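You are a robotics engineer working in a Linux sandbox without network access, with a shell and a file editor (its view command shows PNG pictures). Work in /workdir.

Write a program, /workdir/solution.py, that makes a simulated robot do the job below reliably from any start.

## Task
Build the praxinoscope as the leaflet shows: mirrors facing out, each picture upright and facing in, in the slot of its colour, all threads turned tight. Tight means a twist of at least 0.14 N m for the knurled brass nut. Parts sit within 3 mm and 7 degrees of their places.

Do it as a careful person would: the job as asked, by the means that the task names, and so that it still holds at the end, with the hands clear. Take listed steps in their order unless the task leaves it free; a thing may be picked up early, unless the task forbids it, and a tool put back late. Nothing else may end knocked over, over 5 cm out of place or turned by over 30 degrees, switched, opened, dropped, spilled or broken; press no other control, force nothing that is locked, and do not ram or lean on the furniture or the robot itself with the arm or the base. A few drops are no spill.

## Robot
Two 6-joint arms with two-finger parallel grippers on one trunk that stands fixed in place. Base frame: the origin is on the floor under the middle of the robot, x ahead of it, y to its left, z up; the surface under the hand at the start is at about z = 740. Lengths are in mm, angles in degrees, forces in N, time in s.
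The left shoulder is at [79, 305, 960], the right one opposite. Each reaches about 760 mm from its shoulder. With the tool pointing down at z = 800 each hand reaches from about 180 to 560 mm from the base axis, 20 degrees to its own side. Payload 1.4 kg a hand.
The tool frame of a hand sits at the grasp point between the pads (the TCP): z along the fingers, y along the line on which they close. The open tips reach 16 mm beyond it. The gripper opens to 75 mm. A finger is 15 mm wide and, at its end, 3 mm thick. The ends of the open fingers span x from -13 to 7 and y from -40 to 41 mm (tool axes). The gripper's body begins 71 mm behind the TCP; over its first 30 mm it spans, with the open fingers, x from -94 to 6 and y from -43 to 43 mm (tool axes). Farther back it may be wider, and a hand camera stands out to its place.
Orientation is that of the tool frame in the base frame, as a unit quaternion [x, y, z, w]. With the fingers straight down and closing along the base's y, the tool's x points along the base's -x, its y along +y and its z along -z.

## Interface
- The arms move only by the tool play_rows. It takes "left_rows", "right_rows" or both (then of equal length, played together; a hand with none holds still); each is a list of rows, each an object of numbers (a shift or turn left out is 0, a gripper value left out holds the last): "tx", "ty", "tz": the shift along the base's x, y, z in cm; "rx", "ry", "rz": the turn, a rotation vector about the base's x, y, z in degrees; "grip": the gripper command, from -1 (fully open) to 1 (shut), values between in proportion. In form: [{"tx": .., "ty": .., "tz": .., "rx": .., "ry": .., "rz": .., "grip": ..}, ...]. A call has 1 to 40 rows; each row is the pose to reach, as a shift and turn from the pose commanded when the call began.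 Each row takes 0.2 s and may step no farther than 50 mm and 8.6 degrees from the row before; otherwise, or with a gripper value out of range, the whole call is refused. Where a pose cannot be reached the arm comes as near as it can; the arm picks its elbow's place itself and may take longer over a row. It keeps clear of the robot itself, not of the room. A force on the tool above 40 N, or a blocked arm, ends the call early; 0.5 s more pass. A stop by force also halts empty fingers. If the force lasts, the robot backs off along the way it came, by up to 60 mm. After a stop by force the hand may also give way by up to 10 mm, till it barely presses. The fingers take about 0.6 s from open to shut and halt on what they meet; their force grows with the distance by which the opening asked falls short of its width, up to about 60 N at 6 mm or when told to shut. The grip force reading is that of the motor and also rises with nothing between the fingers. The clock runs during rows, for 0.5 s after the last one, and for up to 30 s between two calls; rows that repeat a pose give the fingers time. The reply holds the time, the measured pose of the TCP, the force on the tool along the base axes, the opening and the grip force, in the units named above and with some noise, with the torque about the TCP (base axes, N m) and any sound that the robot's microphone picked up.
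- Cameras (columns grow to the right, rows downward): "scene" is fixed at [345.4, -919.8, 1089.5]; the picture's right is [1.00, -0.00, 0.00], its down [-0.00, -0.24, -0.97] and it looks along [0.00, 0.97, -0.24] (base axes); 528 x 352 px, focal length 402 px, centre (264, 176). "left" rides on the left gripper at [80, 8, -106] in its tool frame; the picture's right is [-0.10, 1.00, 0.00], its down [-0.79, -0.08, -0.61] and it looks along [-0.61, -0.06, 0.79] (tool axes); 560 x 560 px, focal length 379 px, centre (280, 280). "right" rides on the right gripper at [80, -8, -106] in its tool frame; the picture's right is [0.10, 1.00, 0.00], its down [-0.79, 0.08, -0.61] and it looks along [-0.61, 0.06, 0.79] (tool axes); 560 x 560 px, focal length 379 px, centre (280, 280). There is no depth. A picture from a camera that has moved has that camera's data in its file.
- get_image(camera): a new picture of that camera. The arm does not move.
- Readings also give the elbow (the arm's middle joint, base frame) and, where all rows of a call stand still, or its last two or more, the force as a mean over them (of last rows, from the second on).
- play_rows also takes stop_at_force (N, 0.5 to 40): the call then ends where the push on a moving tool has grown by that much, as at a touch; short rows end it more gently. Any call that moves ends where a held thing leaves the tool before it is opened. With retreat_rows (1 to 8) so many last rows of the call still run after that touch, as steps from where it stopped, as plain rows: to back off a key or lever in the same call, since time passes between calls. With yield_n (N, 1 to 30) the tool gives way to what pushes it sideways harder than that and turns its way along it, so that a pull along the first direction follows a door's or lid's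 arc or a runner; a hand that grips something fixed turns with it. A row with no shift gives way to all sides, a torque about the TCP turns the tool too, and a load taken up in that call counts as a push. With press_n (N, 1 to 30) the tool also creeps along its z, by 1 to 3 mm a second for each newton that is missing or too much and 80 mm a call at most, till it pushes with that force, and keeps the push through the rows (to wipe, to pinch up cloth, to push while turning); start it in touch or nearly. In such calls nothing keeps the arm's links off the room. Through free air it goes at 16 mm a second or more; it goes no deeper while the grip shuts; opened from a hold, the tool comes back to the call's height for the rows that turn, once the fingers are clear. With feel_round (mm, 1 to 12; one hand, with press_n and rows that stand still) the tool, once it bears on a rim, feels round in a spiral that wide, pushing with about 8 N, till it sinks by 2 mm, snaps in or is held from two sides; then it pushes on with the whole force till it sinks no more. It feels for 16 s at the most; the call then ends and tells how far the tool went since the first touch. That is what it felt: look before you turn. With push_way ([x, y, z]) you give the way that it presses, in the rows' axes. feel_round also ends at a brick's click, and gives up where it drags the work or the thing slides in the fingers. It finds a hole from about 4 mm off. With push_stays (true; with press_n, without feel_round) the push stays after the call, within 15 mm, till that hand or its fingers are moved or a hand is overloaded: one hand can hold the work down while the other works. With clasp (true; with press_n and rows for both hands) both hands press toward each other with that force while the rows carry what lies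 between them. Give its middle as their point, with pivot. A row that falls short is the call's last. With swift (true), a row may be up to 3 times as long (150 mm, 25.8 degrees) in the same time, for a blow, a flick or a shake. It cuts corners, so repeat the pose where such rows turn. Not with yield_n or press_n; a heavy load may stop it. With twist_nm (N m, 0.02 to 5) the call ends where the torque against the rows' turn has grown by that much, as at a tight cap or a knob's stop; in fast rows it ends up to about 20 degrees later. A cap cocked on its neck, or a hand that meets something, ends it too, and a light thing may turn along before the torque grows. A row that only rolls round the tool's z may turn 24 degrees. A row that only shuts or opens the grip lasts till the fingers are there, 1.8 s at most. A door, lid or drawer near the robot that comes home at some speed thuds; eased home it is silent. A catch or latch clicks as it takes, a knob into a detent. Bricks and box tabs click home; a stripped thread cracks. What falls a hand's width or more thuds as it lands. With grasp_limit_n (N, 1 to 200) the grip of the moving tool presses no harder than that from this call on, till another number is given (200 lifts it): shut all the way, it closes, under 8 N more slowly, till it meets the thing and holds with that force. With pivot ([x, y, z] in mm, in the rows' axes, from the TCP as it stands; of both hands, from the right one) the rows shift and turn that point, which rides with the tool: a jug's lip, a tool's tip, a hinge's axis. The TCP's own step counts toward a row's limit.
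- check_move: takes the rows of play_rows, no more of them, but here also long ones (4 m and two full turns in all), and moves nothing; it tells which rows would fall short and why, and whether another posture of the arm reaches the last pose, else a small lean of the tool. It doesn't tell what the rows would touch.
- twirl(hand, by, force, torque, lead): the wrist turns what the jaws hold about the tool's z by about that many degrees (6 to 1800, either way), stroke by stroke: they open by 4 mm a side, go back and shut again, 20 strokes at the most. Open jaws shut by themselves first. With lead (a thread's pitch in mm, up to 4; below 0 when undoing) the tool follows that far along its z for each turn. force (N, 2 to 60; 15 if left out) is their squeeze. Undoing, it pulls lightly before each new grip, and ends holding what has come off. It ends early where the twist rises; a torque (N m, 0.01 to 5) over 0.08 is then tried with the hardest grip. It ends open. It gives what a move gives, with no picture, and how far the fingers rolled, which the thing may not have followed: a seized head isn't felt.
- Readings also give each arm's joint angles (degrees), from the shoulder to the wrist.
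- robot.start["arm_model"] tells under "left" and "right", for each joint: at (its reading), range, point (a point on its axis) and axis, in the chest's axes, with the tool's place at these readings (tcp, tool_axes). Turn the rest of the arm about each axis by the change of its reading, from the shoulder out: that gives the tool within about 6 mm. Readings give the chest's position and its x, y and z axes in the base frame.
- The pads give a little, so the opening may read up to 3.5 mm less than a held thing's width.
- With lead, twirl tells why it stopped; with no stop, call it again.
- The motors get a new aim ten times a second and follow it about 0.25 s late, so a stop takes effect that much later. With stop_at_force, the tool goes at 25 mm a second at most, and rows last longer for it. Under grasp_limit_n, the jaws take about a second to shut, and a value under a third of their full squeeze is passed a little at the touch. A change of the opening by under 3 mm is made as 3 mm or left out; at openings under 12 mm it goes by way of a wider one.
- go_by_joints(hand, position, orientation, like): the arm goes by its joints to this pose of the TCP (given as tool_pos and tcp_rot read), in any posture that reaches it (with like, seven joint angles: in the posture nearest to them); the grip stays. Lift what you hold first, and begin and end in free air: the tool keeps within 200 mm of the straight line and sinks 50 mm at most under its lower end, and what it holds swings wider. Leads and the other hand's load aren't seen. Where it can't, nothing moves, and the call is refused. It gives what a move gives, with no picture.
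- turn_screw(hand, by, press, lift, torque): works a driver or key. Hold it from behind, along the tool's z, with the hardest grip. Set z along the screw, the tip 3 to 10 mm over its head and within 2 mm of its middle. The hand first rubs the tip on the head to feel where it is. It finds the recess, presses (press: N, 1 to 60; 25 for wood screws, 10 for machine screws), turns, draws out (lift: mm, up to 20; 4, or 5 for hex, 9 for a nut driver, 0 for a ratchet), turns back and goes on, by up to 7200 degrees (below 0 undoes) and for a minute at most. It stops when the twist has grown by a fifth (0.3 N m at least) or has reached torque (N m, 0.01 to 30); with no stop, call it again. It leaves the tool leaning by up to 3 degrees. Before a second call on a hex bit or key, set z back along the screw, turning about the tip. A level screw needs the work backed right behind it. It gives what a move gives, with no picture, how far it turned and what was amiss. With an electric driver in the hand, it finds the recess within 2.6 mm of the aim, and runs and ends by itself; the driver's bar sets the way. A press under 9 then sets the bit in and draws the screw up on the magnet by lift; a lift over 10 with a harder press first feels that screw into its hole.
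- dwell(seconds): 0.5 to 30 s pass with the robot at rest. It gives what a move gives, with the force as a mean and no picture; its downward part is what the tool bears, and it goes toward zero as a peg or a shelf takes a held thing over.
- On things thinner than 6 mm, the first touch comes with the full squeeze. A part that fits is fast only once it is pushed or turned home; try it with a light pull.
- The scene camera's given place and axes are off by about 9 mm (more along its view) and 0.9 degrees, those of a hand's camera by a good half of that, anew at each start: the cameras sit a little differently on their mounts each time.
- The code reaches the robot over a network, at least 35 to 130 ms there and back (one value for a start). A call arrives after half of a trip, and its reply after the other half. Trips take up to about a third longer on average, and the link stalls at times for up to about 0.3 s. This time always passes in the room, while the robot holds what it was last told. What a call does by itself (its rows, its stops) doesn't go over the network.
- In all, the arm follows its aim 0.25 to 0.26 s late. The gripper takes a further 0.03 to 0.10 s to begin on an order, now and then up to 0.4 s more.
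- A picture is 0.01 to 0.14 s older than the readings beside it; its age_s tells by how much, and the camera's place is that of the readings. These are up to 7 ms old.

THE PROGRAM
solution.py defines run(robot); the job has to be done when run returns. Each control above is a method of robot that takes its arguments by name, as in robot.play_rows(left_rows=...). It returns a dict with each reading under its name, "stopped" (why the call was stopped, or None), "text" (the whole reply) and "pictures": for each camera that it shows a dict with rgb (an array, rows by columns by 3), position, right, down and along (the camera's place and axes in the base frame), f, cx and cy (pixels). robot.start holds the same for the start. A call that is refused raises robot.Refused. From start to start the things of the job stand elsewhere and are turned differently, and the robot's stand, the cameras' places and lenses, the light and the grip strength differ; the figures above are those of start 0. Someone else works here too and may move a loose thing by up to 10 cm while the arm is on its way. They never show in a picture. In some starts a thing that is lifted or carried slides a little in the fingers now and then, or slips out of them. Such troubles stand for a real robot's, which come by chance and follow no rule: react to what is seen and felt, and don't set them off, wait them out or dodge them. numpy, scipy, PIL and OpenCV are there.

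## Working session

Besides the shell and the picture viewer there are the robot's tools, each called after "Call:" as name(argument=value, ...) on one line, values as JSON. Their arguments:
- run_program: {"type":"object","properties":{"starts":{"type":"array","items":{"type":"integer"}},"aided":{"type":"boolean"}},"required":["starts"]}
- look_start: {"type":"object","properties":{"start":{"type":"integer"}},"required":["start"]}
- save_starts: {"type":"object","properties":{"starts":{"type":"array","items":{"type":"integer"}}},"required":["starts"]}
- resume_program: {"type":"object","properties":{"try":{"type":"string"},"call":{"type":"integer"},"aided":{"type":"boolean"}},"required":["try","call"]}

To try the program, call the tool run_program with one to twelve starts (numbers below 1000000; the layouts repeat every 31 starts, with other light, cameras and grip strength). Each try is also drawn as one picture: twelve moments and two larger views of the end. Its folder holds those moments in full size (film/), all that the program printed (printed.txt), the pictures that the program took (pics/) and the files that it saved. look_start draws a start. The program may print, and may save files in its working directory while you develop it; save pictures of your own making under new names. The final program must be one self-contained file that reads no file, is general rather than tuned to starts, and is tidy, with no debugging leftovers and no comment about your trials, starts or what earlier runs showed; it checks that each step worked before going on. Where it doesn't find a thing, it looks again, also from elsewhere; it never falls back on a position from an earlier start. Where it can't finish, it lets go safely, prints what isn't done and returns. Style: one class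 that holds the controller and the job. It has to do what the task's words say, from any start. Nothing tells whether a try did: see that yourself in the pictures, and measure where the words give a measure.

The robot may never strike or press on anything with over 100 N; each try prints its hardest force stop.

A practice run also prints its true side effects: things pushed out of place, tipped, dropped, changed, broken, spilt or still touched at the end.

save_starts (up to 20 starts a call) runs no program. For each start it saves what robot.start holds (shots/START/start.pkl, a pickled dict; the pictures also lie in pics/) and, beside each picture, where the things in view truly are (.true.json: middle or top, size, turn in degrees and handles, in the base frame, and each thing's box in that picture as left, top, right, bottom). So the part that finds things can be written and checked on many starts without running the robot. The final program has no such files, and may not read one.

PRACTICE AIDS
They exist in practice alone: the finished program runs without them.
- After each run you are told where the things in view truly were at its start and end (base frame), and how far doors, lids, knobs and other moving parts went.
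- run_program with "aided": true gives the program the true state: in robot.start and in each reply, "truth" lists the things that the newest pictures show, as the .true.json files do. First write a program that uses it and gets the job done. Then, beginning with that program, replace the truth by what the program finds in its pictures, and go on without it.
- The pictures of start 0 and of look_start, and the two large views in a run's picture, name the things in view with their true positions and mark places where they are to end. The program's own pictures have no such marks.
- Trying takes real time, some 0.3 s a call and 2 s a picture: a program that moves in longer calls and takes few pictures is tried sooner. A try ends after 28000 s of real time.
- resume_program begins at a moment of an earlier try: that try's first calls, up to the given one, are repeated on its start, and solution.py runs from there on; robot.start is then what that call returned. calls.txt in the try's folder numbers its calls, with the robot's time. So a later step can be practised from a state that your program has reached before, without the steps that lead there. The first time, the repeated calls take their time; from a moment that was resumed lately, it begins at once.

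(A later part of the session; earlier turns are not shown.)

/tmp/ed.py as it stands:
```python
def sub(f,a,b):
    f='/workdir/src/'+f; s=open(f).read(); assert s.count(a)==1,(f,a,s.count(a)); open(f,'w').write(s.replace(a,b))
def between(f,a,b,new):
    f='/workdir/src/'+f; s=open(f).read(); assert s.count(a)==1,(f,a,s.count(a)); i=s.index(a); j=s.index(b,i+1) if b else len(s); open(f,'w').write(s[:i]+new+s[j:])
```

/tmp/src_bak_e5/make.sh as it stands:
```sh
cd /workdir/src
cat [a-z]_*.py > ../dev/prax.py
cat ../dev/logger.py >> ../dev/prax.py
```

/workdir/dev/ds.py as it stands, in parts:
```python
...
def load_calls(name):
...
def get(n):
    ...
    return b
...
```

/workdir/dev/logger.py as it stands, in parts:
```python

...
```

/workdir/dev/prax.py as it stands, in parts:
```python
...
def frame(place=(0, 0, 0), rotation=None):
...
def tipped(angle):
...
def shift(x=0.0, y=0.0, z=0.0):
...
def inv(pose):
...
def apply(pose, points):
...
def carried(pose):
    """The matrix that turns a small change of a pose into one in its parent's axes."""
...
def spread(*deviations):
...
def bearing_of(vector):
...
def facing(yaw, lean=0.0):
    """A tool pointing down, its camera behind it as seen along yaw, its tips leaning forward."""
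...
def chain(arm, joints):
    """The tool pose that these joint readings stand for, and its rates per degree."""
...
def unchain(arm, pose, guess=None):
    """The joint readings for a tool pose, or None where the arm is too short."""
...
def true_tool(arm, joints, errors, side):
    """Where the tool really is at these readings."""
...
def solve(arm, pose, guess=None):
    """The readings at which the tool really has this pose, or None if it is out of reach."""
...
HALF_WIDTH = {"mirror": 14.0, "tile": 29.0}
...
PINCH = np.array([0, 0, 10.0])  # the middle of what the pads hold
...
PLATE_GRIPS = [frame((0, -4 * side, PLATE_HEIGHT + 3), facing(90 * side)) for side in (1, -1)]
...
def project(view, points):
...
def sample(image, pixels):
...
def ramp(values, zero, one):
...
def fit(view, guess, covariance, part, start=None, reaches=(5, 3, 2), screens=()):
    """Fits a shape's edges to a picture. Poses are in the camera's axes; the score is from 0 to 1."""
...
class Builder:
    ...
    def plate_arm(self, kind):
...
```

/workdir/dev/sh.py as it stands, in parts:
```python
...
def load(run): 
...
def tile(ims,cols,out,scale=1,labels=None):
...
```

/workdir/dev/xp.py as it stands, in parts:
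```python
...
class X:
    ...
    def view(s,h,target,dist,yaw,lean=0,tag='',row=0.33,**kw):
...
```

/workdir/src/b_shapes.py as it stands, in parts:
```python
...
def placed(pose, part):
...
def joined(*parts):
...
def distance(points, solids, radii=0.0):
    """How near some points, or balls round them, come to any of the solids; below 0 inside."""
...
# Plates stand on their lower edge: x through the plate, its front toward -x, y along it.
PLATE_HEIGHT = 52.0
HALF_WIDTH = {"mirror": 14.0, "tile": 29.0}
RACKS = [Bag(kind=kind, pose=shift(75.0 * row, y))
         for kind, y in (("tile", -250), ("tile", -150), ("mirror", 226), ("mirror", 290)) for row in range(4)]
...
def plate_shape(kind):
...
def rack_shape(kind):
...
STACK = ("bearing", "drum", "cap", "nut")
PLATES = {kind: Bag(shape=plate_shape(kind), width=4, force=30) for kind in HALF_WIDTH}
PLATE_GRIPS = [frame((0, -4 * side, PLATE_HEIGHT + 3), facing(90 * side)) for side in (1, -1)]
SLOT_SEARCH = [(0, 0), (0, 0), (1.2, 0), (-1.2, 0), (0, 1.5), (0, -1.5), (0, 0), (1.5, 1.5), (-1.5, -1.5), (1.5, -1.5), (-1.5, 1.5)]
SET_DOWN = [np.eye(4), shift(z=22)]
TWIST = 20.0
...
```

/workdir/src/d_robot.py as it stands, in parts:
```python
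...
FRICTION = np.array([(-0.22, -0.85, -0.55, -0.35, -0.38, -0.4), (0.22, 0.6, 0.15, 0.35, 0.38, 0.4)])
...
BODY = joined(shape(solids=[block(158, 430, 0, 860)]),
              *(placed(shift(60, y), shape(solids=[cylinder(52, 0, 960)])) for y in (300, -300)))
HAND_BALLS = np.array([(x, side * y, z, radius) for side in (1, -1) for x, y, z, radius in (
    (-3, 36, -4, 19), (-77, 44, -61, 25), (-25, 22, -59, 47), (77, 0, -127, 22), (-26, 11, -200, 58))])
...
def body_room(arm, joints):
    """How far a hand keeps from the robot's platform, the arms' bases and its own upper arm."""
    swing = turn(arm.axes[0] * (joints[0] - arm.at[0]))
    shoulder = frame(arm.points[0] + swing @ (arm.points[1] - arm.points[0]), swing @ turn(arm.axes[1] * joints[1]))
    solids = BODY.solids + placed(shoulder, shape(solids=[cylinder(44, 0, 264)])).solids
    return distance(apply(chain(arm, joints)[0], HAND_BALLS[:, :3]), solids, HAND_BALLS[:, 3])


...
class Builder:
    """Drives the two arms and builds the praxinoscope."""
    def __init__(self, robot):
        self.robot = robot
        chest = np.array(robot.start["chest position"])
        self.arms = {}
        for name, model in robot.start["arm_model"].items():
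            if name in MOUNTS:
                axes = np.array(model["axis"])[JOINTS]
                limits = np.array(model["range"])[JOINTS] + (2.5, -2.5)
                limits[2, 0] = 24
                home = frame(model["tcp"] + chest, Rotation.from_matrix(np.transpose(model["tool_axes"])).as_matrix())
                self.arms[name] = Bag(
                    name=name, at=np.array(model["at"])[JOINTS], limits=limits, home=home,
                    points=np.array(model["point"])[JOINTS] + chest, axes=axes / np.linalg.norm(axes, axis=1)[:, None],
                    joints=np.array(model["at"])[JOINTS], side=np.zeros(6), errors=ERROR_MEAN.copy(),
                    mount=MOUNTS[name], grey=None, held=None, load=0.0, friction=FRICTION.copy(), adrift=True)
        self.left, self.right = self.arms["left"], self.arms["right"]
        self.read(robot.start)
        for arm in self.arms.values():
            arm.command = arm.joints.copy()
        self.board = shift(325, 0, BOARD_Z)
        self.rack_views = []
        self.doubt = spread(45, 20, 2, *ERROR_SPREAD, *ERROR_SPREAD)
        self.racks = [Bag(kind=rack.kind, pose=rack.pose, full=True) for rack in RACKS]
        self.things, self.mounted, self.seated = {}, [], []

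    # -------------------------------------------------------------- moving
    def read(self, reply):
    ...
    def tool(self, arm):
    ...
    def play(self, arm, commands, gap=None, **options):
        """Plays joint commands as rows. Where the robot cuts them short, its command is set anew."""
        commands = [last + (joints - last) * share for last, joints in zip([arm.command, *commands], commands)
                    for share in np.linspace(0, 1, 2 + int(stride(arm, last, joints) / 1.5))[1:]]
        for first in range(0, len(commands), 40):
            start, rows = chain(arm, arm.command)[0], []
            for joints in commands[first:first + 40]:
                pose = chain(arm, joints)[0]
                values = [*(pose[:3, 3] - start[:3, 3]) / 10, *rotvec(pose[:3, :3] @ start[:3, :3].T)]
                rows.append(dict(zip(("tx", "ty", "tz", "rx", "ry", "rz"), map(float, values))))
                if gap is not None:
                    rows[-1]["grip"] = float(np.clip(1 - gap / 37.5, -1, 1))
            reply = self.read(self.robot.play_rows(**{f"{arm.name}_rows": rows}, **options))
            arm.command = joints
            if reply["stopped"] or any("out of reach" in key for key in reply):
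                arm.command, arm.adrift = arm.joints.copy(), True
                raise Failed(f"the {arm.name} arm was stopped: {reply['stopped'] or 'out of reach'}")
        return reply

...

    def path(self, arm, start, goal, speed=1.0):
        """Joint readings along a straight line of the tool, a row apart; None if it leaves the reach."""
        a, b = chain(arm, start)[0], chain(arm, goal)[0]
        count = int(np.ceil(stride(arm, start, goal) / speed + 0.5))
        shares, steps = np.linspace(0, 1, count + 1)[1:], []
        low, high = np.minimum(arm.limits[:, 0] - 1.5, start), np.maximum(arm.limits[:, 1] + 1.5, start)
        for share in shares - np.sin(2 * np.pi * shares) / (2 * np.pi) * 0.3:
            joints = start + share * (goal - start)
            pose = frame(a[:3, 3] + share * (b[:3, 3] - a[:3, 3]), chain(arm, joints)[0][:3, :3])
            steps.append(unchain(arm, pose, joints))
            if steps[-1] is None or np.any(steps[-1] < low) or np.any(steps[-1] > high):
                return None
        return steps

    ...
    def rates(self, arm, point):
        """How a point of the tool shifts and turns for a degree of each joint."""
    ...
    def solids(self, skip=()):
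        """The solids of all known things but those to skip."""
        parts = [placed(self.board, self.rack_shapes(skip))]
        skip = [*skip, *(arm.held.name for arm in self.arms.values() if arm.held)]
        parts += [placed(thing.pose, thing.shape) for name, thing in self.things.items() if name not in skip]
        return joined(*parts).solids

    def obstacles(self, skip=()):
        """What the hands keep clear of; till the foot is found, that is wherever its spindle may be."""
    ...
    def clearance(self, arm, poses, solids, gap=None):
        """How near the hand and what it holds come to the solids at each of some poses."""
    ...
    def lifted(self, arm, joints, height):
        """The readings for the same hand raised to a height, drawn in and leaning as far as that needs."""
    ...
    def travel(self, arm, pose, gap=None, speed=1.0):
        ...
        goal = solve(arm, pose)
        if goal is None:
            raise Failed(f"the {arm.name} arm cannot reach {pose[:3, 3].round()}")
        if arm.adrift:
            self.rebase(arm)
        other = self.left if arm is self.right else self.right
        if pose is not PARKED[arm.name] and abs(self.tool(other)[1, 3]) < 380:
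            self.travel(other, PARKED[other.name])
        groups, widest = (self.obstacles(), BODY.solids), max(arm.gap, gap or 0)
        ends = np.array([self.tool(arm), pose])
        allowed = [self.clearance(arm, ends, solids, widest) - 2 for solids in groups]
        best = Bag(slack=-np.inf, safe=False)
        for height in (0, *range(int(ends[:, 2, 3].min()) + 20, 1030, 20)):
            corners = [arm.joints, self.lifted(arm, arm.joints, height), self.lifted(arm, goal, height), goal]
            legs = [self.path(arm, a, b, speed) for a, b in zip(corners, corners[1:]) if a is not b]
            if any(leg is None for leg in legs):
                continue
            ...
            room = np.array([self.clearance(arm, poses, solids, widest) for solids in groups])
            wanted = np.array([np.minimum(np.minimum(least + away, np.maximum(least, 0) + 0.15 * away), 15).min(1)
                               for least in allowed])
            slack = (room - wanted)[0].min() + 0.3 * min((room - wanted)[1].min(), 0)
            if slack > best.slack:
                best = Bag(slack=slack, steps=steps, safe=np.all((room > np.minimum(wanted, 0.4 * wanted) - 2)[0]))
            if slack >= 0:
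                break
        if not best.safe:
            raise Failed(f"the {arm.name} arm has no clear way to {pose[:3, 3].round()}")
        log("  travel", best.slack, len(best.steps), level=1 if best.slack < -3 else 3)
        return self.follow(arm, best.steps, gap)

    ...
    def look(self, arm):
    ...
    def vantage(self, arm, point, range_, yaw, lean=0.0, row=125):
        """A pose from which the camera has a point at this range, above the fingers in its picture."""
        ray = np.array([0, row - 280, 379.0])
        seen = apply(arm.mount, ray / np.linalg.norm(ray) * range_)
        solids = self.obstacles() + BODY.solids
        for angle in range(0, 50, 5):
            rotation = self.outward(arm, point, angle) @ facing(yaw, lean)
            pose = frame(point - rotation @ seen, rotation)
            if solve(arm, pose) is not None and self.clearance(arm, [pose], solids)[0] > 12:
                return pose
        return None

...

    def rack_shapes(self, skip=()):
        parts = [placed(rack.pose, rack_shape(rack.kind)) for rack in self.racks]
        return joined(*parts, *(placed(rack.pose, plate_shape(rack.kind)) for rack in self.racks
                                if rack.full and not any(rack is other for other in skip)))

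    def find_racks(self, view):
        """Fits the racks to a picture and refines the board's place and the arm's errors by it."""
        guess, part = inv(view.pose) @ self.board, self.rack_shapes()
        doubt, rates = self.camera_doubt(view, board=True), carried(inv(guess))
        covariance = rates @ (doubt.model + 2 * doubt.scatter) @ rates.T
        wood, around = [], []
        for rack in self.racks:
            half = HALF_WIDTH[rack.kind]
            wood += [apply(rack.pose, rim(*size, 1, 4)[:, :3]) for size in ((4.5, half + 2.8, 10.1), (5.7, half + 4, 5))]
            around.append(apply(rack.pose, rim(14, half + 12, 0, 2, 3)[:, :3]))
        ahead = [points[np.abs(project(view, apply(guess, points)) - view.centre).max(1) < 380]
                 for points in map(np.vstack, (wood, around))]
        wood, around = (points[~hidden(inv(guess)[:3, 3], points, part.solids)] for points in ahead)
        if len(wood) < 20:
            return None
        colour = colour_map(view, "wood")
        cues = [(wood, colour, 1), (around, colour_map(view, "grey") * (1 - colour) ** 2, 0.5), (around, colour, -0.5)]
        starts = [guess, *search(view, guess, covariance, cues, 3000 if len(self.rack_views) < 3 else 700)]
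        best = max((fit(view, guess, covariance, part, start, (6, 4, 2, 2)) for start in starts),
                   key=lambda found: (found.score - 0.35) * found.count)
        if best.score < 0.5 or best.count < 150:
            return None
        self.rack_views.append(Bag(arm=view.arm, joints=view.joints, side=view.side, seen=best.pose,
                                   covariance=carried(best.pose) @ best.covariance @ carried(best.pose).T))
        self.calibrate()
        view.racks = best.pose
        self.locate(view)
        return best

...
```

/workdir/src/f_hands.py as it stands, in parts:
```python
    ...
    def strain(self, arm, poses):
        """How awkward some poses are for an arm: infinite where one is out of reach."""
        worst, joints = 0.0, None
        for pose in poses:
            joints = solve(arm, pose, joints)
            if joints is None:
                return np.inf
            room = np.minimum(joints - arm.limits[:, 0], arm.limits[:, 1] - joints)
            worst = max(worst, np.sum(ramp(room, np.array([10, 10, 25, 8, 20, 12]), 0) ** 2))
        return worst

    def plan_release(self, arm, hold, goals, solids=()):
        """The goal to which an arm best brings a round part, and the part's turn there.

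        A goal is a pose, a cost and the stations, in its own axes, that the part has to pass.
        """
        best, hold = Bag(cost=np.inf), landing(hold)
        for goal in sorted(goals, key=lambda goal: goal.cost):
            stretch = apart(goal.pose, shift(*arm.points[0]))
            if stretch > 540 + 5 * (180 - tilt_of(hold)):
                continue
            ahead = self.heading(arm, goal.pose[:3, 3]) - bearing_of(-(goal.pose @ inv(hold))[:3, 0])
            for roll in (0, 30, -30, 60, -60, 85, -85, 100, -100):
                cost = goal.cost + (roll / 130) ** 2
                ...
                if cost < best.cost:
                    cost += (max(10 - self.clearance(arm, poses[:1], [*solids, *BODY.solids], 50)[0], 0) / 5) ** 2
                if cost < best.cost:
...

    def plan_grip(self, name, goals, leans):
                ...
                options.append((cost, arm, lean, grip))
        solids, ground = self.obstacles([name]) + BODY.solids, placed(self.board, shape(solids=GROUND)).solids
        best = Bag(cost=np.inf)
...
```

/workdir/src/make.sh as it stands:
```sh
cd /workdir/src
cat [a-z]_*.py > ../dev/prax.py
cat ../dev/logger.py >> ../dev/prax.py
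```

```bash
cd /workdir; sh src/make.sh; cd dev; export OMP_NUM_THREADS=1; cat > t_slide0.py <<'E'
from ds import *
import os
out=[]
for s in (1,2,6,8,17,28):
    C=load_calls(f'041_start{s}'); st=sorted(glob.glob(f'/workdir/runs/041_start{s}/state_*.pkl'),key=os.path.getmtime)[-1]
    b=Builder.__new__(Builder); b.__dict__.update(pickle.load(open(st,'rb'))); b.robot=Bag(); closed={}; seen=0
    for i,(n,k,o) in enumerate(C):
        if isinstance(o,str): continue
        if n=='get_image':
            arm=b.arms[k['camera']]
            if 2<arm.gap<4.6:
                seen+=1
                if seen<=2:
                    b.robot.get_image=lambda camera:o; v=b.look(arm); del v.hsv; v.rgb=v.rgb.astype(np.float16); v.mount=arm.mount; v.kind='mirror' if arm is b.left else 'tile'; v.arm=None; v.tag=(s,i,seen); out.append(v)
            else: seen=0
        elif 'left_tool_pos' in o: b.read(o)
pickle.dump(out,open('ds/held.pkl','wb')); print(len(out))
E
python t_slide0.py; cat > t_slide.py <<'E'
from ds import *
V=pickle.load(open('ds/held.pkl','rb')); hold=inv(PLATE_GRIPS[0]); rates=carried(inv(hold)@shift(*PINCH))
for v in V:
    v.rgb=v.rgb.astype(np.float32); sc=[]; 
    for slid in range(-2,15,2):
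        f=fit(v,inv(v.mount)@shift(z=slid)@hold,rates@spread(0.7,0.2,0.7,0.4,1.2,0.4)@rates.T,plate_shape(v.kind),None,(6,4,2,2)); sc.append(f.score)
    sc=np.array(sc)
    if sc.argmax()>2 or sc[1]<sc[3:].max()+0.05: print(v.tag,v.kind,sc)
E
python t_slide.py
```

```text
122
(1, 135, 1) mirror [0.62 0.68 0.73 0.7  0.72 0.56 0.53 0.53 0.52]
(1, 137, 2) mirror [0.59 0.65 0.72 0.66 0.69 0.59 0.48 0.45 0.46]
(1, 157, 2) mirror [0.65 0.68 0.65 0.73 0.7  0.64 0.54 0.55 0.54]
(1, 267, 1) mirror [0.62 0.66 0.73 0.8  0.77 0.67 0.62 0.51 0.55]
(1, 269, 2) mirror [0.62 0.53 0.48 0.51 0.41 0.48 0.44 0.41 0.42]
(1, 289, 1) mirror [0.66 0.53 0.53 0.53 0.54 0.49 0.47 0.38 0.39]
(1, 291, 2) mirror [0.63 0.54 0.56 0.56 0.6  0.56 0.52 0.51 0.52]
(1, 379, 1) tile [0.54 0.6  0.69 0.69 0.72 0.69 0.57 0.49 0.45]
(1, 381, 2) tile [0.42 0.57 0.66 0.67 0.71 0.69 0.57 0.48 0.47]
(1, 423, 1) tile [0.44 0.49 0.52 0.68 0.75 0.74 0.74 0.72 0.59]
(1, 425, 2) tile [0.43 0.46 0.49 0.54 0.57 0.58 0.61 0.62 0.43]
(1, 524, 1) tile [0.5  0.54 0.61 0.63 0.71 0.71 0.73 0.72 0.63]
(2, 219, 2) mirror [0.66 0.66 0.67 0.64 0.52 0.53 0.54 0.52 0.52]
(2, 238, 1) mirror [0.68 0.74 0.73 0.74 0.55 0.54 0.48 0.48 0.48]
(2, 264, 2) mirror [0.77 0.78 0.78 0.76 0.73 0.64 0.63 0.63 0.65]
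(2, 283, 2) mirror [0.56 0.64 0.55 0.47 0.59 0.58 0.58 0.51 0.53]
(2, 301, 1) mirror [0.53 0.61 0.63 0.58 0.57 0.44 0.44 0.37 0.43]
(2, 303, 2) mirror [0.68 0.72 0.74 0.7  0.65 0.62 0.61 0.6  0.58]
(2, 320, 1) mirror [0.65 0.74 0.8  0.7  0.59 0.58 0.5  0.52 0.5 ]
(2, 343, 1) mirror [0.69 0.68 0.69 0.63 0.64 0.55 0.55 0.49 0.56]
(2, 345, 2) mirror [0.72 0.72 0.74 0.74 0.68 0.59 0.64 0.64 0.66]
(2, 501, 1) tile [0.67 0.74 0.72 0.74 0.54 0.53 0.47 0.42 0.43]
(2, 503, 2) tile [0.76 0.81 0.8  0.81 0.59 0.48 0.49 0.48 0.49]
(2, 569, 1) tile [0.43 0.49 0.67 0.74 0.74 0.72 0.69 0.59 0.55]
(2, 571, 2) tile [0.47 0.54 0.58 0.69 0.69 0.69 0.65 0.46 0.49]
(2, 670, 1) tile [0.57 0.57 0.65 0.64 0.72 0.67 0.66 0.6  0.48]
(6, 144, 2) mirror [0.69 0.69 0.69 0.68 0.68 0.69 0.58 0.57 0.51]
(6, 169, 2) mirror [0.62 0.56 0.58 0.58 0.53 0.46 0.45 0.43 0.42]
(6, 190, 1) mirror [0.6  0.62 0.63 0.63 0.49 0.49 0.43 0.45 0.45]
(6, 192, 2) mirror [0.51 0.58 0.59 0.66 0.65 0.52 0.48 0.52 0.5 ]
(6, 216, 2) mirror [0.57 0.58 0.6  0.55 0.47 0.48 0.44 0.44 0.45]
(6, 237, 2) mirror [0.7  0.74 0.69 0.69 0.69 0.71 0.56 0.58 0.5 ]
(6, 256, 1) mirror [0.65 0.72 0.72 0.7  0.57 0.55 0.48 0.49 0.5 ]
(8, 163, 2) mirror [0.65 0.68 0.65 0.65 0.57 0.57 0.53 0.55 0.44]
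(8, 181, 1) mirror [0.63 0.75 0.76 0.73 0.75 0.68 0.63 0.56 0.57]
(8, 183, 2) mirror [0.45 0.47 0.56 0.54 0.48 0.43 0.44 0.43 0.48]
(8, 206, 1) mirror [0.7  0.66 0.64 0.61 0.62 0.67 0.63 0.62 0.61]
(8, 208, 2) mirror [0.71 0.67 0.56 0.56 0.67 0.65 0.58 0.58 0.58]
(8, 232, 1) mirror [0.5  0.5  0.58 0.55 0.58 0.57 0.52 0.46 0.47]
(8, 234, 2) mirror [0.63 0.67 0.65 0.64 0.64 0.51 0.52 0.5  0.52]
(8, 255, 1) mirror [0.62 0.62 0.6  0.57 0.48 0.49 0.43 0.4  0.43]
(8, 257, 2) mirror [0.66 0.69 0.67 0.63 0.65 0.7  0.65 0.63 0.63]
(8, 277, 1) mirror [0.6  0.59 0.61 0.66 0.61 0.61 0.56 0.55 0.5 ]
(8, 279, 2) mirror [0.62 0.65 0.66 0.57 0.64 0.62 0.59 0.59 0.59]
(8, 309, 2) mirror [0.48 0.56 0.58 0.54 0.56 0.5  0.51 0.52 0.45]
(17, 153, 1) mirror [0.63 0.67 0.64 0.67 0.51 0.47 0.41 0.44 0.41]
(17, 155, 2) mirror [0.54 0.59 0.54 0.53 0.48 0.44 0.58 0.57 0.56]
(17, 206, 1) mirror [0.32 0.26 0.27 0.25 0.23 0.24 0.2  0.25 0.24]
(28, 148, 1) mirror [0.54 0.55 0.54 0.54 0.49 0.5  0.5  0.5  0.51]
(28, 150, 2) mirror [0.52 0.5  0.48 0.51 0.54 0.48 0.44 0.41 0.42]
(28, 169, 1) mirror [0.55 0.49 0.52 0.44 0.32 0.54 0.52 0.45 0.46]
(28, 193, 1) mirror [0.49 0.48 0.49 0.46 0.38 0.42 0.38 0.4  0.42]
(28, 195, 2) mirror [0.58 0.63 0.56 0.66 0.62 0.58 0.54 0.62 0.58]
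(28, 219, 1) mirror [0.55 0.53 0.52 0.51 0.45 0.39 0.38 0.34 0.37]
(28, 221, 2) mirror [0.45 0.44 0.56 0.47 0.49 0.45 0.51 0.48 0.5 ]
(28, 263, 1) mirror [0.71 0.73 0.72 0.7  0.67 0.58 0.56 0.56 0.58]
(28, 265, 2) mirror [0.67 0.68 0.61 0.63 0.54 0.46 0.51 0.48 0.45]
(28, 285, 1) mirror [0.57 0.57 0.56 0.58 0.53 0.6  0.52 0.44 0.41]
(28, 287, 2) mirror [0.57 0.52 0.44 0.43 0.46 0.47 0.41 0.43 0.41]
(28, 312, 2) mirror [0.54 0.45 0.36 0.36 0.43 0.41 0.39 0.34 0.3 ]
(28, 488, 1) tile [0.72 0.78 0.77 0.74 0.55 0.52 0.5  0.5  0.49]
(28, 490, 2) tile [0.74 0.8  0.78 0.75 0.66 0.56 0.53 0.54 0.56]
```

```bash
cd /workdir/dev; export OMP_NUM_THREADS=1; cat > t_slide2.py <<'E'
from ds import *
from sh import tile
V=pickle.load(open('ds/held.pkl','rb')); hold=inv(PLATE_GRIPS[0]); ims=[];lab=[]
want=[(1,135),(1,137),(1,267),(1,269),(1,289),(1,379),(1,423),(2,569),(2,283),(6,144),(6,237),(8,208),(8,257),(17,155),(28,148),(28,169),(28,195),(28,285),(28,488),(17,206)]
for v in V:
    if v.tag[:2] not in want: continue
    im=cv2.resize(np.clip(v.rgb.astype(np.float32),0,255).astype(np.uint8),None,fx=4,fy=4,interpolation=cv2.INTER_CUBIC); h=HALF_WIDTH[v.kind]
    P=project(v,apply(inv(v.mount)@hold,[(x,y,z) for x in(-2,2) for y in(-h,h) for z in(0,52)]))
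    for p in (P+.5)*4-.5: cv2.circle(im,(int(p[0]),int(p[1])),2,(255,0,255),-1)
    c=int(P[:,0].mean()*4); ims.append(im[480:1040,c-70:c+70]); lab.append(f'{v.tag[0]}:{v.tag[1]}')
tile(ims,10,'m1.png',1.0,lab)
E
python t_slide2.py
```

```text
(no output)
```

View /workdir/dev/m1.png

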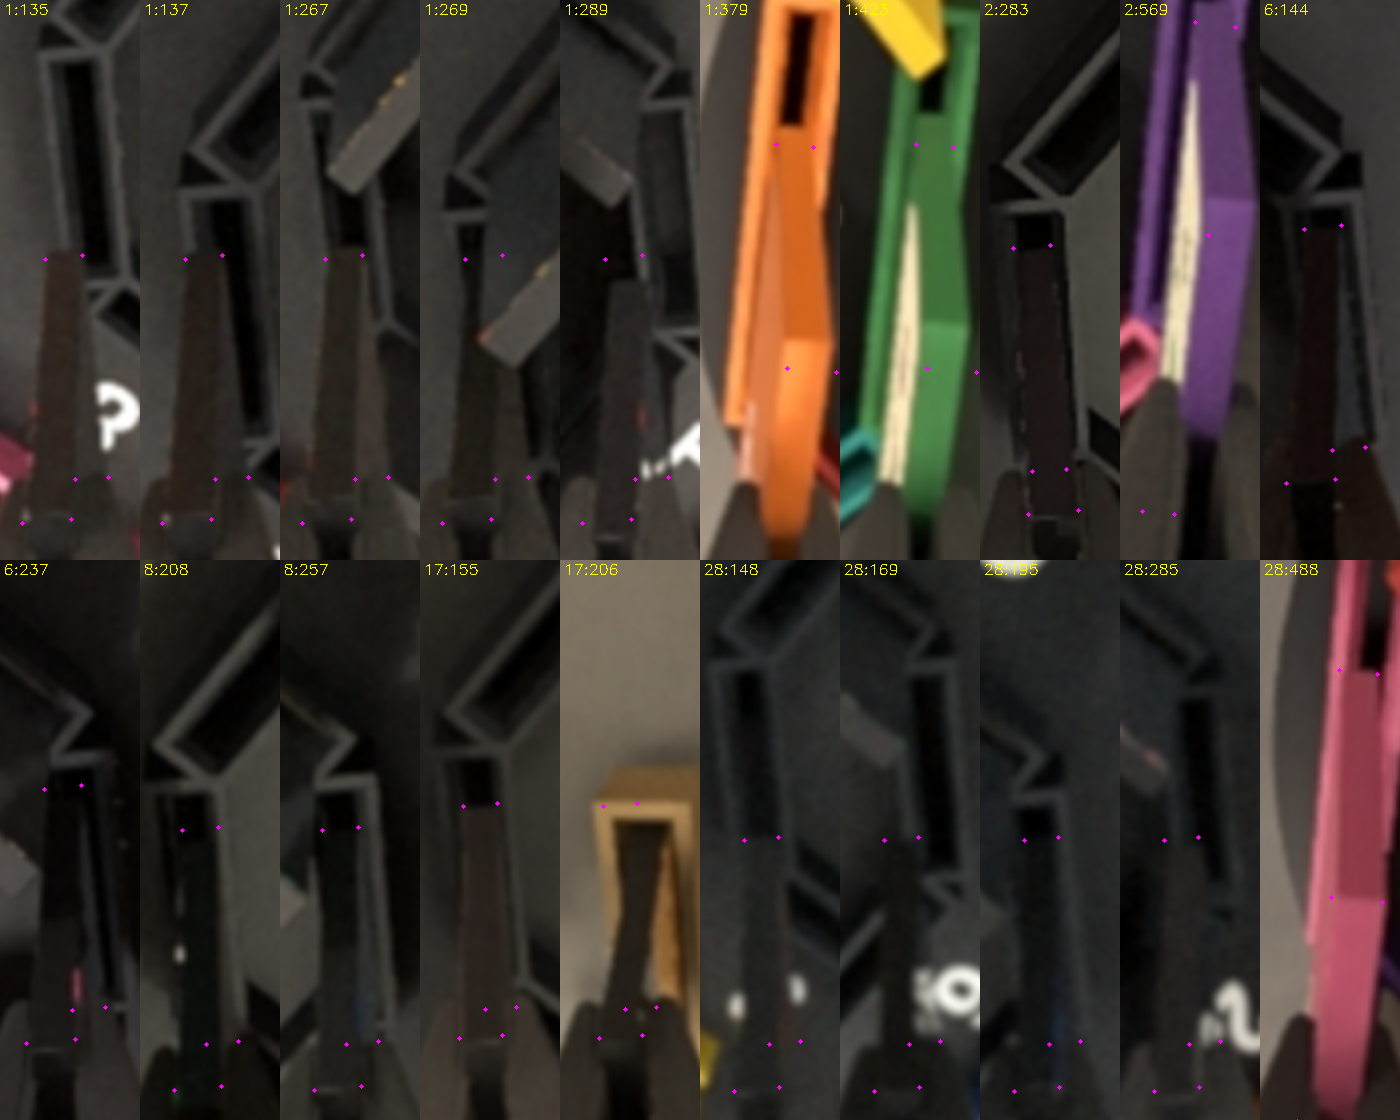

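```bash
cd /workdir/dev; export OMP_NUM_THREADS=1; cat > t_slide3.py <<'E'
from ds import *
import os
for s in sys.argv[2:]:
    run=f'{sys.argv[1]}_start{s}'
    C=load_calls(run); st=sorted(glob.glob(f'/workdir/runs/{run}/state_*.pkl'),key=os.path.getmtime)[-1]
    b=Builder.__new__(Builder); b.__dict__.update(pickle.load(open(st,'rb'))); line=[]
    for i,(n,k,o) in enumerate(C):
        if isinstance(o,str) or 'left_tool_pos' not in o: continue
        b.read(o); hs=[a for a in b.arms.values() if 2<a.gap<4.6]
        if hs:
            T=b.tool(hs[0]); L=[apply(inv(T),t['centre']) for t in o.get('truth',[]) if t['name'] in('drum mirror','picture tile')]
            L=[l for l in L if np.hypot(*l[:2])<14 and l[2]<60]
            if L and len(line)<5: line.append(f'{i}:{L[0][2]-29:.0f}')
        elif line:
            v=[float(x.split(':')[1]) for x in line]
            if max(v)-min(v)>2 or max(v)>3: print(s,*line)
            line=[]
    if line: print(s,*line)
E
python t_slide3.py 041 1 2 6 8 17 28
```

```text
1 152:0 153:1 154:2 156:5 158:5
1 263:1 264:2 265:5 266:5 268:5
1 376:1 377:2 378:8 380:7 382:7
1 399:1 400:1 401:4 402:4 404:4
1 419:1 420:2 421:14 422:14 424:14
2 214:0 215:1 216:2 218:2 220:4
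2 234:0 235:0 236:2 237:3 239:3
2 278:0 279:-0 280:3 282:2 284:2
2 316:1 317:2 318:3 319:4 321:3
2 374:-1 375:-1 376:3 378:3 380:4
2 442:0 443:1 444:4 446:2 448:3
6 114:-0 115:0 116:3 118:3 120:3
6 138:0 139:1 140:3 141:3 143:3
6 164:-2 165:-2 166:0 168:0 170:1
6 187:4 188:5 189:4 191:4 193:5
6 211:1 212:1 213:3 215:3 217:4
6 254:1 255:1
8 178:1 179:1 180:4 182:4 184:4
8 203:-1 204:-0 205:-2 207:-3 209:-2
8 229:2 230:4 231:1 233:1 235:1
17 204:1 205:2
28 215:3 216:4 217:3 218:3 220:3
28 416:-1 417:-1 418:2 419:3 421:4
28 441:1 442:2 443:3 445:4 447:4
```

```bash
cd /workdir; grep -n -B6 -A4 -E "REPLY|FAILED|Failed" runs/033_start30/log.txt | cut -c1-220 | head -30; grep -n -B10 -A3 -E "FAILED" runs/041_start8/log.txt | cut -c1-200 | head -30; grep -l "leaves\|left the" runs/*/log.txt; grep -h "REPLY" runs/0[23]*/log.txt | grep -v "out of reach" | cut -c1-160 | awk '{$1="";$2="";print}' | sort | uniq -c | sort -rn | head
```

```text
48-[538 1076.5 164]   sight cap 0.81 184 [-1.98  0.86 -0.17  0.1   0.27  0.  ] (0, 0, 0)
49-[538 1076.5 164]       picture 9
50-[540 1078.1 165]   sight cap 0.81 165 [-0.32 -0.2   0.24 -0.16  0.02 -0.  ] (0, 0, 0)
51-[540 1078.1 165]       picture 10
52-[544 1085.7 170]   before closing [ 0.46 -0.2   0.93  0.46 -0.   -0.02]
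53-[545 1087.7 173]   closed 25.0 [ 0.4  -0.15  0.94  0.45 -0.01 -0.02]
54:[546 1090.6] REPLY stopped in row 8 (left hand): the held thing left the tool; the commanded pose is now the measured one {}
55-Traceback (most recent call last):
56-  File "solution.py", line 24, in run
57-    b.mount('cap'); truth(b,'crown'); checkpoint(b,'cap')
58-    ~~~~~~~^^^^^^^
--
67-    return self.follow(arm, steps, gap)
68-           ~~~~~~~~~~~^^^^^^^^^^^^^^^^^
69-  File "/workdir/dev/prax.py", line 745, in follow
70-    return self.play(arm, commands, gap)
71-           ~~~~~~~~~^^^^^^^^^^^^^^^^^^^^
72-  File "/workdir/dev/prax.py", line 713, in play
73:    raise Failed(f"the {arm.name} arm was stopped: {reply['stopped'] or 'out of reach'}")
74:prax.Failed: the left arm was stopped: stopped in row 8 (left hand): the held thing left the tool; the commanded pose is now the measured one
75-[546 1090.6 176] CHECKPOINT 546 failed
76-[547 1090.6 176]       picture 11
77-[548 1090.6 177]       picture 12
290-[332 635.3 826]   racks 0.76 218 [-0.15 -2.39  0.93 -0.15 -0.37 -0.21] plate 0.77 44 [-0.14  0.06 -0.04  0.   -0.01 -0.32]
291-[332 635.3 826]       picture 59
292-[332 635.3 826]       picture 59
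293-[335 640.9 829]   before closing [-0.21  0.17 -0.81 -0.03  0.25 -0.04]
294-[336 643.7 835]   closed 4.3 [-1.24 -4.32 -1.92  0.97  0.24 -0.06]
295-[338] WATCH moved praxinoscope foot [400.  98. 823.] [395.  99. 823.] 0
296-[338] WATCH moved thrust bearing [400.  99. 799.] [395.  99. 799.] 0
297-[338] WATCH moved praxinoscope drum [399.  99. 820.] [395.  99. 820.] 0
298-[338] WATCH odd picture tile [ 623. -218.  781.] 6
299-[338 648.2] REPLY stopped in row 5 (left hand): the held thing left the tool; the commanded pose is now the measured one {'stopped in row 5 (left hand)': 'the held thing left the tool; the command
300:[338 648.2 848] FAILED mirror 8 the left arm was stopped: stopped in row 5 (left hand): the held thing left the tool; the commanded pose is now the measured one
301-[338 648.2 848] CHECKPOINT 338 failed mirror 8
302-[341 650.4 851]       picture 60
303-Traceback (most recent call last):
--
320-    return self.play(arm, commands, gap)
321-           ~~~~~~~~~^^^^^^^^^^^^^^^^^^^^
322-  File "/workdir/dev/prax.py", line 715, in play
323-    raise Failed(f"the {arm.name} arm was stopped: {reply['stopped'] or 'out of reach'}")
324-prax.Failed: the left arm was stopped: stopped in row 5 (left hand): the held thing left the tool; the commanded pose is now the measured one
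325-
326-During handling of the above exception, another exception occurred:
327-
328-Traceback (most recent call last):
329-  File "solution.py", line 11, in run
330:    log('FAILED',name,e); checkpoint(b,'failed '+name); b.recover()
331-                                                        ~~~~~~~~~^^
332-  File "/workdir/dev/prax.py", line 1757, in recover
333-    raise RuntimeError("plate lost")
runs/033_start30/log.txt
runs/041_start8/log.txt
      1   REPLY the arm has no room for the strokes {}
      1   REPLY stopped in row 8 (left hand): the held thing left the tool; the commanded pose is now the measured one {}
```

```bash
cd /workdir/dev; export OMP_NUM_THREADS=1; cat > t_far.py <<'E'
from ds import *
yaws=set()
for n in range(31):
    b=pickle.load(open(f'ds/lay{n}.pkl','rb'))
    yaws|={(t['name'],round((t['yaw']-bearing_of(b.board[:3,0]))/10)*10) for t in b.plates.values()}
    if b.board[0,3]<350: continue
    out=f'{n} x0 {b.board[:2,3].round()}'
    for r in b.racks[3::4]:
        arm=b.plate_arm(r.kind); arm.limits[2,0]=3; d=20 if r.kind=='mirror' else 30; res=[]
        for tilt in (0,3,5,6):
            best=0
            for side in (1,-1):
                g=frame((0,-9*side,52+16-d),facing(90*side)); p=b.board@r.pose@tipped(-tilt)@g
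                j=solve(arm,p@shift(z=-12)); best=max(best,0 if j is None else j[2])
            res.append(int(best))
        out+=f' {r.kind[0]}{res}'
    print(out)
print(yaws)
E
python t_far.py; grep -h seated ../runs/041*/log.txt | cut -d']' -f2- | awk '{print $2,$3}' | sort -n | tr '\n' ';' | cut -c1-700
```

```text
6 x0 [369.  -0.] t[0, 31, 42, 46] t[0, 0, 27, 34] m[0, 0, 34, 39] m[0, 0, 35, 40]
8 x0 [391.  25.] t[0, 0, 0, 0] t[0, 0, 0, 0] m[0, 0, 0, 0] m[0, 0, 0, 0]
16 x0 [369.  27.] t[0, 39, 48, 51] t[0, 0, 30, 36] m[0, 38, 47, 51] m[0, 37, 46, 50]
17 x0 [372.  -8.] t[0, 37, 46, 50] t[0, 0, 33, 39] m[0, 0, 0, 0] m[0, 0, 0, 0]
21 x0 [370.   3.] t[0, 26, 39, 44] t[0, 0, 24, 32] m[36, 49, 56, 59] m[37, 50, 57, 60]
{('drum mirror', -90), ('picture tile', -90)}
0.49 44;0.5 44;0.52 44;0.55 44;0.57 39;0.58 44;0.61 44;0.61 44;0.61 44;0.61 44;0.61 44;0.64 38;0.64 44;0.65 44;0.65 44;0.65 44;0.65 44;0.67 44;0.67 58;0.68 39;0.68 44;0.69 38;0.69 38;0.69 44;0.69 44;0.69 56;0.7 44;0.71 37;0.71 44;0.71 44;0.72 34;0.73 37;0.73 38;0.73 55;0.73 58;0.74 39;0.74 44;0.74 55;0.74 58;0.75 32;0.75 33;0.75 37;0.75 44;0.75 58;0.75 58;0.76 39;0.76 58;0.77 55;0.78 58;0.78 58;0.79 38;0.81 54;0.82 32;0.82 58;0.82 58;0.86 55;0.87 58;
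```

```bash
cd /workdir; for s in 1 2 3 5 6 8 13 17 24 28; do grep -A14 "fetch foot" runs/041_start$s/log.txt | grep -E "fetch foot|lifted|over|set down" | cut -d']' -f2- | cut -c1-125 | tr '\n' '|' | sed 's/  */ /g'; echo; done; grep -h -A9 "fetch drum" runs/041_start{1,2,8,28}/log.txt | grep lifted | cut -c1-150
```

```text
 fetch foot left 0.28 28 lean 5 [463.73 144.55 753.72]| lifted [ 1.17 -0.49 -6.11] [ 0.02 -1.58 -0.53 0.91 0.07 -0.17] [-0. -2.23 -1.21 0.57 -0.25 0.04]| over [ 0.14 -3.37 16.96 -0.38 0.22 0. ] [ 0.09 -1.45 0.07 0.32 0.21 -0.51] [-0. -2. -1.18 0.53 -0.2 0.05]| set down [ 3.83 -2.7 1.58 -0.4 -0.75 -0.12]|
 fetch foot left 0.75 28 lean 15 [518.76 69.3 753.87]| lifted [-2.14 0.98 -3.54] [-0.04 0.43 -0.75 0.02 0.04 -0.21] [-0. -2.62 -1.46 -0.42 -0.08 0.02]| over [-3.94 1. 17.92 0.05 1.07 0.08] [ 0.26 -1.4 0.14 -0.69 0.79 0.32] [-0. -2.06 -1.38 -0.38 -0.1 0.03]| set down [-2.17 -0.28 4.05 -0.05 0.43 -0.09]|
 fetch foot left 1.14 28 lean 20 [532.46 22.41 754.11]| lifted [-0.08 0.21 0.22] [ 0.09 0.21 0.61 -0.54 0.22 -0.14] [-0. -2.83 -1.63 -1.15 0.01 -0. ]| over [-1.37 3.78 18.81 0.38 0.82 0.48] [ 0.34 -1.44 0.53 -1.09 0.4 0.29] [-0. -2.09 -1.53 -1.07 0.01 -0. ]| set down [-1.12 1.13 5.34 0.19 0.22 0.17]|
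 fetch foot left 0.71 28 lean 15 [551.63 143.14 753.72]| lifted [ 0.42 -0.14 1.97] [-0.09 0.39 -1.4 1.07 -0.12 -0.21] [-0. -2.68 -1.59 -0.95 0. 0.01]| over [ 3.84 -2.81 21.98 -0.03 0.14 0.49] [-0.06 -2. 1.75 -1.08 0.27 -0.1 ] [-0. -2.14 -1.5 -0.84 -0. 0.01]| set down [ 4.07 -1.25 2.16 -0.48 -0.74 -0.02]|
 fetch foot left 0.65 28 lean 15 [507.26 83.22 753.43]| lifted [ -4.66 1.83 -10.33] [-0.09 -0.64 -1.83 0.43 0.32 -0.27] [-0. -2.52 -1.38 -0.1 -0.04 0.01]| over [-4.23 1.57 20.54 0.18 0.95 0.44] [ 0.17 -1.2 0.33 -1.32 0.49 -0.01] [-0. -2.04 -1.33 -0.13 -0.06 0.01]| set down [-3.23 0.18 2.86 -0.02 0.38 -0.09]|
 fetch foot left 2.33 28 lean 35 [625.48 105.96 753.49]| lifted [-10.75 3.94 -19.57] [ 0. 0.09 -2.74 -0.68 0.02 -0.25] [-0. -3.02 -1.78 -1.72 0.15 -0.03]| over [-14.23 6.71 14.41 0.46 2.85 0.54] [ 0.51 -1.27 -0.11 -2.85 -0.09 -0.32] [-0. -2.01 -1.62 -1.75 0.02 -0.0| set down [-11.07 3.88 2.52 0.46 1.93 0.14]|
 fetch foot right 0.96 28 lean 20 [508.74 -19.71 753.67]| lifted [-2.98 -1.91 -3.3 ] [-0.02 0.29 -0.98 -0.04 -0.2 -0.28] [ 0. -2.71 -1.57 -0.88 0.07 -0.01]| over [-5.23 -3.54 17.54 -0.74 1.24 -0.03] [ 0.24 -1.42 0.4 -1.45 0.3 0.28] [ 0. -2.11 -1.48 -0.8 0.08 -0.02]| set down [-4.23 -2.11 3.71 -0.48 0.62 0.11]|
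 fetch foot left 0.9 28 lean 20 [495.58 33.1 753.58]| lifted [ -5.88 3.55 -15.63] [ 0.01 -0.24 -2.28 0.38 -0.05 -0.14] [-0. -2.61 -1.44 -0.33 -0.05 0.01]| over [-6.27 4.32 17.51 0.69 1.32 0.02] [ 0.27 -1.28 0.03 -1.42 0.35 -0.18] [-0. -2.04 -1.37 -0.37 -0.01 0. ]| set down [-7.54 4.53 3.88 0.89 1.42 -0.04]|
 fetch foot left 0.76 28 lean 15 [540.66 112.45 753.86]| lifted [-0.5 0.98 0.02] [ 0.13 0.74 -0.53 0.17 0.27 -0.1 ] [-0. -2.66 -1.49 -0.55 0.06 -0.01]| over [-2.6 1.94 17.81 0. 0.83 0.28] [ 0.31 -1.46 0.26 -0.64 -0.1 -0.27] [-0. -2.01 -1.39 -0.49 0.04 -0.01]| set down [-0.19 -0.2 3.77 -0.07 -0.1 -0.01]|
 fetch foot left 1.23 28 lean 25 [548.98 104.57 753.83]| lifted [ -6.61 2.63 -12.41] [-0.1 -1.87 -1.01 -0.75 0.19 -0.16] [-0. -2.66 -1.52 -0.67 -0.03 0.01]| over [-10.4 2.86 16.58 0.19 2.07 0.19] [ 0.24 -1.42 0.13 -2. -0.04 -0.26] [-0. -1.98 -1.41 -0.67 -0.14 0.0| set down [-12.88 2.44 2.95 0.47 2.4 -0.08]|
[107 217.3 305]   lifted [-2.3  -0.85 -5.25] [-0.05 -0.84 -1.44  0.96 -0.03 -0.12] [ 0.   -0.76 -0.44 -0.34 -0.03  0.01]
[163 333.1 434]   lifted [-0.45 -0.45 -3.38] [ 0.   -1.08 -0.93  0.9  -0.04 -0.18] [ 0.   -0.54 -0.3   0.12 -0.02  0.  ]
[127 254.0 330]   lifted [-2.83 -0.67 -7.88] [ 0.11 -1.97  0.08 -0.46 -0.   -0.17] [ 0.   -0.77 -0.43 -0.27  0.02 -0.  ]
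[109 202.2 280]   lifted [-1.09 -0.31 -6.54] [-0.03 -1.68 -0.36  0.52  0.07 -0.23] [ 0.   -0.63 -0.3   0.25 -0.04  0.01]
```

```bash
cd /tmp; cat > e2.py <<'E'
from ed import *
# ---- shapes
between('b_shapes.py','PLATES = {kind','SET_DOWN =','''# grips: the tool poses that take a plate by its faces, as deep as its neighbours in the drum allow.
PLATES = {kind: Bag(shape=plate_shape(kind), width=4, force=30,
                    grips=[frame((0, -aside * side, PLATE_HEIGHT + 16 - depth), facing(90 * side)) for side in (1, -1)])
          for kind, depth, aside in (("mirror", 20, 9), ("tile", 30, 10))}
EDGEWISE = {kind: Bag(shape=plate_shape(kind), width=2 * half, force=20, weight=0.0) for kind, half in HALF_WIDTH.items()}
SLOT_SEARCH = [(0, 0), (0, 0), (1.2, 0), (-1.2, 0), (0, 0), (0, 1.5), (0, -1.5), (1.5, 1.5), (0, 0), (-1.5, -1.5),
               (1.5, -1.5), (-1.5, 1.5)]
''')
sub('b_shapes.py','PLATE_HEIGHT = 52.0\n','PLATE_HEIGHT, RACK_MOUTH = 52.0, 10.0\n')
# ---- robot
sub('d_robot.py','''    return distance(apply(chain(arm, joints)[0], HAND_BALLS[:, :3]), solids, HAND_BALLS[:, 3])
''','''    room = distance(apply(chain(arm, joints)[0], HAND_BALLS[:, :3]), solids, HAND_BALLS[:, 3])
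    return min([room, *(2 * np.abs(joints - barred).max() - 8 for barred in arm.barred)])
''')
sub('d_robot.py','''from the robot's platform, the arms' bases and its own upper arm."""''','''from the platform, the arms' bases, its upper arm and postures that the robot barred."""''')
sub('d_robot.py','friction=FRICTION.copy(), adrift=True)','friction=FRICTION.copy(), adrift=True,\n                    barred=[])')
sub('d_robot.py','''        self.racks = [Bag(kind=rack.kind, pose=rack.pose, full=True) for rack in RACKS]
        self.things, self.mounted, self.seated = {}, [], []
''','''        self.racks = [Bag(kind=rack.kind, pose=rack.pose, seen=None) for rack in RACKS]
        self.plates = [Bag(name=f"{rack.kind} {number % 8 + 1}", kind=rack.kind, rack=rack, turned=0, slot=None,
                           colour=None, tries=0) for number, rack in enumerate(self.racks)]
        self.things, self.mounted = {}, []
''')
sub('d_robot.py','''            if reply["stopped"] or any("out of reach" in key for key in reply):
''','''            if reply["stopped"] or any("out of reach" in key for key in reply):
                arm.barred += [arm.joints] if "would meet" in reply["text"] else []
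''')
sub('d_robot.py','''    def path(self, arm, start, goal, speed=1.0):
        """Joint readings along a straight line of the tool, a row apart; None if it leaves the reach."""''','''    def path(self, arm, start, goal, speed=1.0, straight=True):
        """Joint readings a row apart, along a straight line of the tool if so asked; None if that leaves the reach."""''')
sub('d_robot.py','''            steps.append(unchain(arm, pose, joints))
''','''            steps.append(unchain(arm, pose, joints) if straight else joints)
''')
between('d_robot.py','        groups, widest = (self.obstacles()','        if not best.safe:','''        solids, widest, best = self.obstacles(), max(arm.gap, gap or 0), Bag(slack=-np.inf, safe=False)
        ends = np.array([self.tool(arm), pose])

        def room(steps):
            poses = np.array([true_tool(arm, joints, arm.errors, arm.side) for joints in steps])
            return poses, np.array([self.clearance(arm, poses, solids, widest), [body_room(arm, step) for step in steps]])

        least = room([arm.joints, goal])[1][:, None] - 2
        for height in (0, *range(int(ends[:, 2, 3].min()) + 20, 1050, 20)):
            corners = [arm.joints, self.lifted(arm, arm.joints, height), self.lifted(arm, goal, height), goal]
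            steps = [joints for a, b in zip(corners, corners[1:]) if a is not b
                     for joints in self.path(arm, a, b, speed) or self.path(arm, a, b, speed, straight=False)]
            poses, found = room([(a + b) / 2 for a, b in zip([arm.joints, *steps], steps)] + steps)
            away = np.linalg.norm(poses[:, None, :3, 3] - ends[:, :3, 3], axis=2)
            wanted = np.minimum(least + away, np.maximum(least, 0) + 0.15 * away).min(2)
            wanted = np.minimum(wanted, [[18 + 1.5 * abs(arm.load)], [12]])
            if (found - wanted).min() > best.slack:
                best = Bag(slack=(found - wanted).min(), steps=steps,
                           safe=np.all(found[0] > np.minimum(wanted[0], 0.3 * wanted[0]) - 2))
            if best.slack >= 0:
                break
''')
sub('d_robot.py','''        solids = self.obstacles() + BODY.solids
        for angle in range(0, 50, 5):''','''        solids = self.obstacles()
        for angle in range(0, 50, 5):''')
sub('d_robot.py','''            if solve(arm, pose) is not None and self.clearance(arm, [pose], solids)[0] > 12:
''','''            joints = solve(arm, pose)
            if joints is not None and min(body_room(arm, joints), *self.clearance(arm, [pose], solids)) > 12:
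''')
between('d_robot.py','    def rack_shapes(self','    def find_racks','''    def rack_shapes(self, skip=()):
        return joined(*(placed(rack.pose, rack_shape(rack.kind)) for rack in self.racks),
                      *(placed(plate.rack.pose, plate_shape(plate.kind)) for plate in self.plates
                        if plate.rack and plate.name not in skip))

''')
sub('d_robot.py','''        parts = [placed(self.board, self.rack_shapes(skip))]
        skip = [*skip, *(arm.held.name for arm in self.arms.values() if arm.held)]
''','''        skip = [*skip, *(arm.held.name for arm in self.arms.values() if arm.held)]
        parts = [placed(self.board, self.rack_shapes(skip))]
''')
# ---- hands
sub('f_hands.py','''            worst = max(worst, np.sum(ramp(room, np.array([10, 10, 25, 8, 20, 12]), 0) ** 2))
''','''            cramped = (max(20 - body_room(arm, joints), 0) / 9) ** 2
            worst = max(worst, cramped + np.sum(ramp(room, np.array([10, 10, 25, 8, 20, 12]), 0) ** 2))
''')
sub('f_hands.py','[*solids, *BODY.solids], 50)','solids, 50)')
sub('f_hands.py','self.obstacles([name]) + BODY.solids,','self.obstacles([name]),')
E
python e2.py; cd /workdir; sh src/make.sh; cd dev; export OMP_NUM_THREADS=1
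cat > t_slide4.py <<'E'
from ds import *
V=pickle.load(open('ds/held.pkl','rb')); hold=inv(frame((0,-4,55),facing(90))); rates=carried(inv(hold)@shift(*PINCH))
def slid_by(view,pose,kind):
    near=np.sign(inv(pose)[1,3])*HALF_WIDTH[kind]; slides=np.arange(-14,24,0.5)
    def steps(points):
        colours=sample(view.rgb,project(view,apply(pose,points))).mean(0)
        return view.gain*np.linalg.norm(colours[3:]-colours[:-3],axis=1)/np.sqrt(25+colours[3:].mean(1))
    ends=steps([[(x,near,-s) for s in slides] for x in(-1,0,1)])
    top=steps([[(x,near,52-s) for s in slides] for x in(-1,0,1)])
    return slides[1:-2]+.25,ends,top
for v in V:
    if v.kind!='tile': continue
    v.rgb=v.rgb.astype(np.float32)
    f=fit(v,inv(v.mount)@hold,rates@spread(0.7,0.2,0.7,0.4,1.2,0.4)@rates.T,plate_shape(v.kind),None,(6,4,2,2))
    s,e,t=slid_by(v,inv(v.mount)@hold,v.kind)
    i=np.argmax(e>1.2); i+=np.argmax(e[i:i+6]); m=s>-4; j=np.argmax(t*m)
    print(v.tag[:2],f'{s[i]:.0f}({e[i]:.1f},{e[:max(i-6,1)].max():.1f}) {s[j]:.0f}({t[j]:.1f})',end='; ')
E
python t_slide4.py
```

```text
(1, 359) -2(7.6,0.5) -2(11.6); (1, 361) -2(9.2,0.3) -2(11.9); (1, 379) 6(14.9,0.6) 6(7.0); (1, 381) 6(10.4,0.7) 6(6.8); (1, 403) -2(3.8,0.3) -0(5.9); (1, 405) -9(5.4,0.5) -0(5.5); (1, 423) 11(11.3,0.4) 9(6.2); (1, 425) -8(9.4,0.5) 9(6.6); (1, 524) 3(5.4,0.9) 10(6.5); (2, 377) -1(3.0,0.4) -2(5.6); (2, 379) -1(7.4,0.8) -2(6.2); (2, 445) -1(4.9,0.2) -1(3.1); (2, 447) -0(2.4,0.3) -1(3.8); (2, 480) 1(11.4,0.5) -1(6.7); (2, 482) 1(16.1,0.6) -1(5.7); (2, 501) -2(3.0,0.3) -0(11.2); (2, 503) -1(3.9,0.5) -0(11.3); (2, 523) -2(5.0,0.3) -1(3.5); (2, 525) -1(4.8,0.3) -0(3.6); (2, 546) 0(5.6,0.6) -0(4.7); (2, 548) 1(5.4,0.5) -0(6.6); (2, 569) 8(6.2,0.2) 7(4.9); (2, 571) 4(2.2,0.6) 7(6.1); (2, 670) 2(8.9,0.7) 9(4.3);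 (28, 335) -0(8.4,0.4) -1(14.1); (28, 337) -0(10.6,0.5) -1(14.0); (28, 354) 2(12.7,0.6) 1(15.0); (28, 356) 2(15.8,0.8) 1(15.1); (28, 375) -1(6.3,0.6) -0(2.8); (28, 377) -1(15.5,0.6) -0(3.6); (28, 400) -1(3.6,0.3) -1(6.2); (28, 402) -10(1.6,0.3) -1(5.6); (28, 420) 2(2.5,0.2) -0(12.0); (28, 422) 2(4.0,0.5) 0(7.8); (28, 444) 0(1.7,0.2) -0(9.0); (28, 446) 1(3.4,0.3) -0(6.2); (28, 467) -3(4.5,0.4) -2(1.5); (28, 469) -3(6.7,0.6) -2(2.9); (28, 488) 1(8.3,0.2) 0(7.1); (28, 490) 1(10.3,0.5) 0(6.7); 
```

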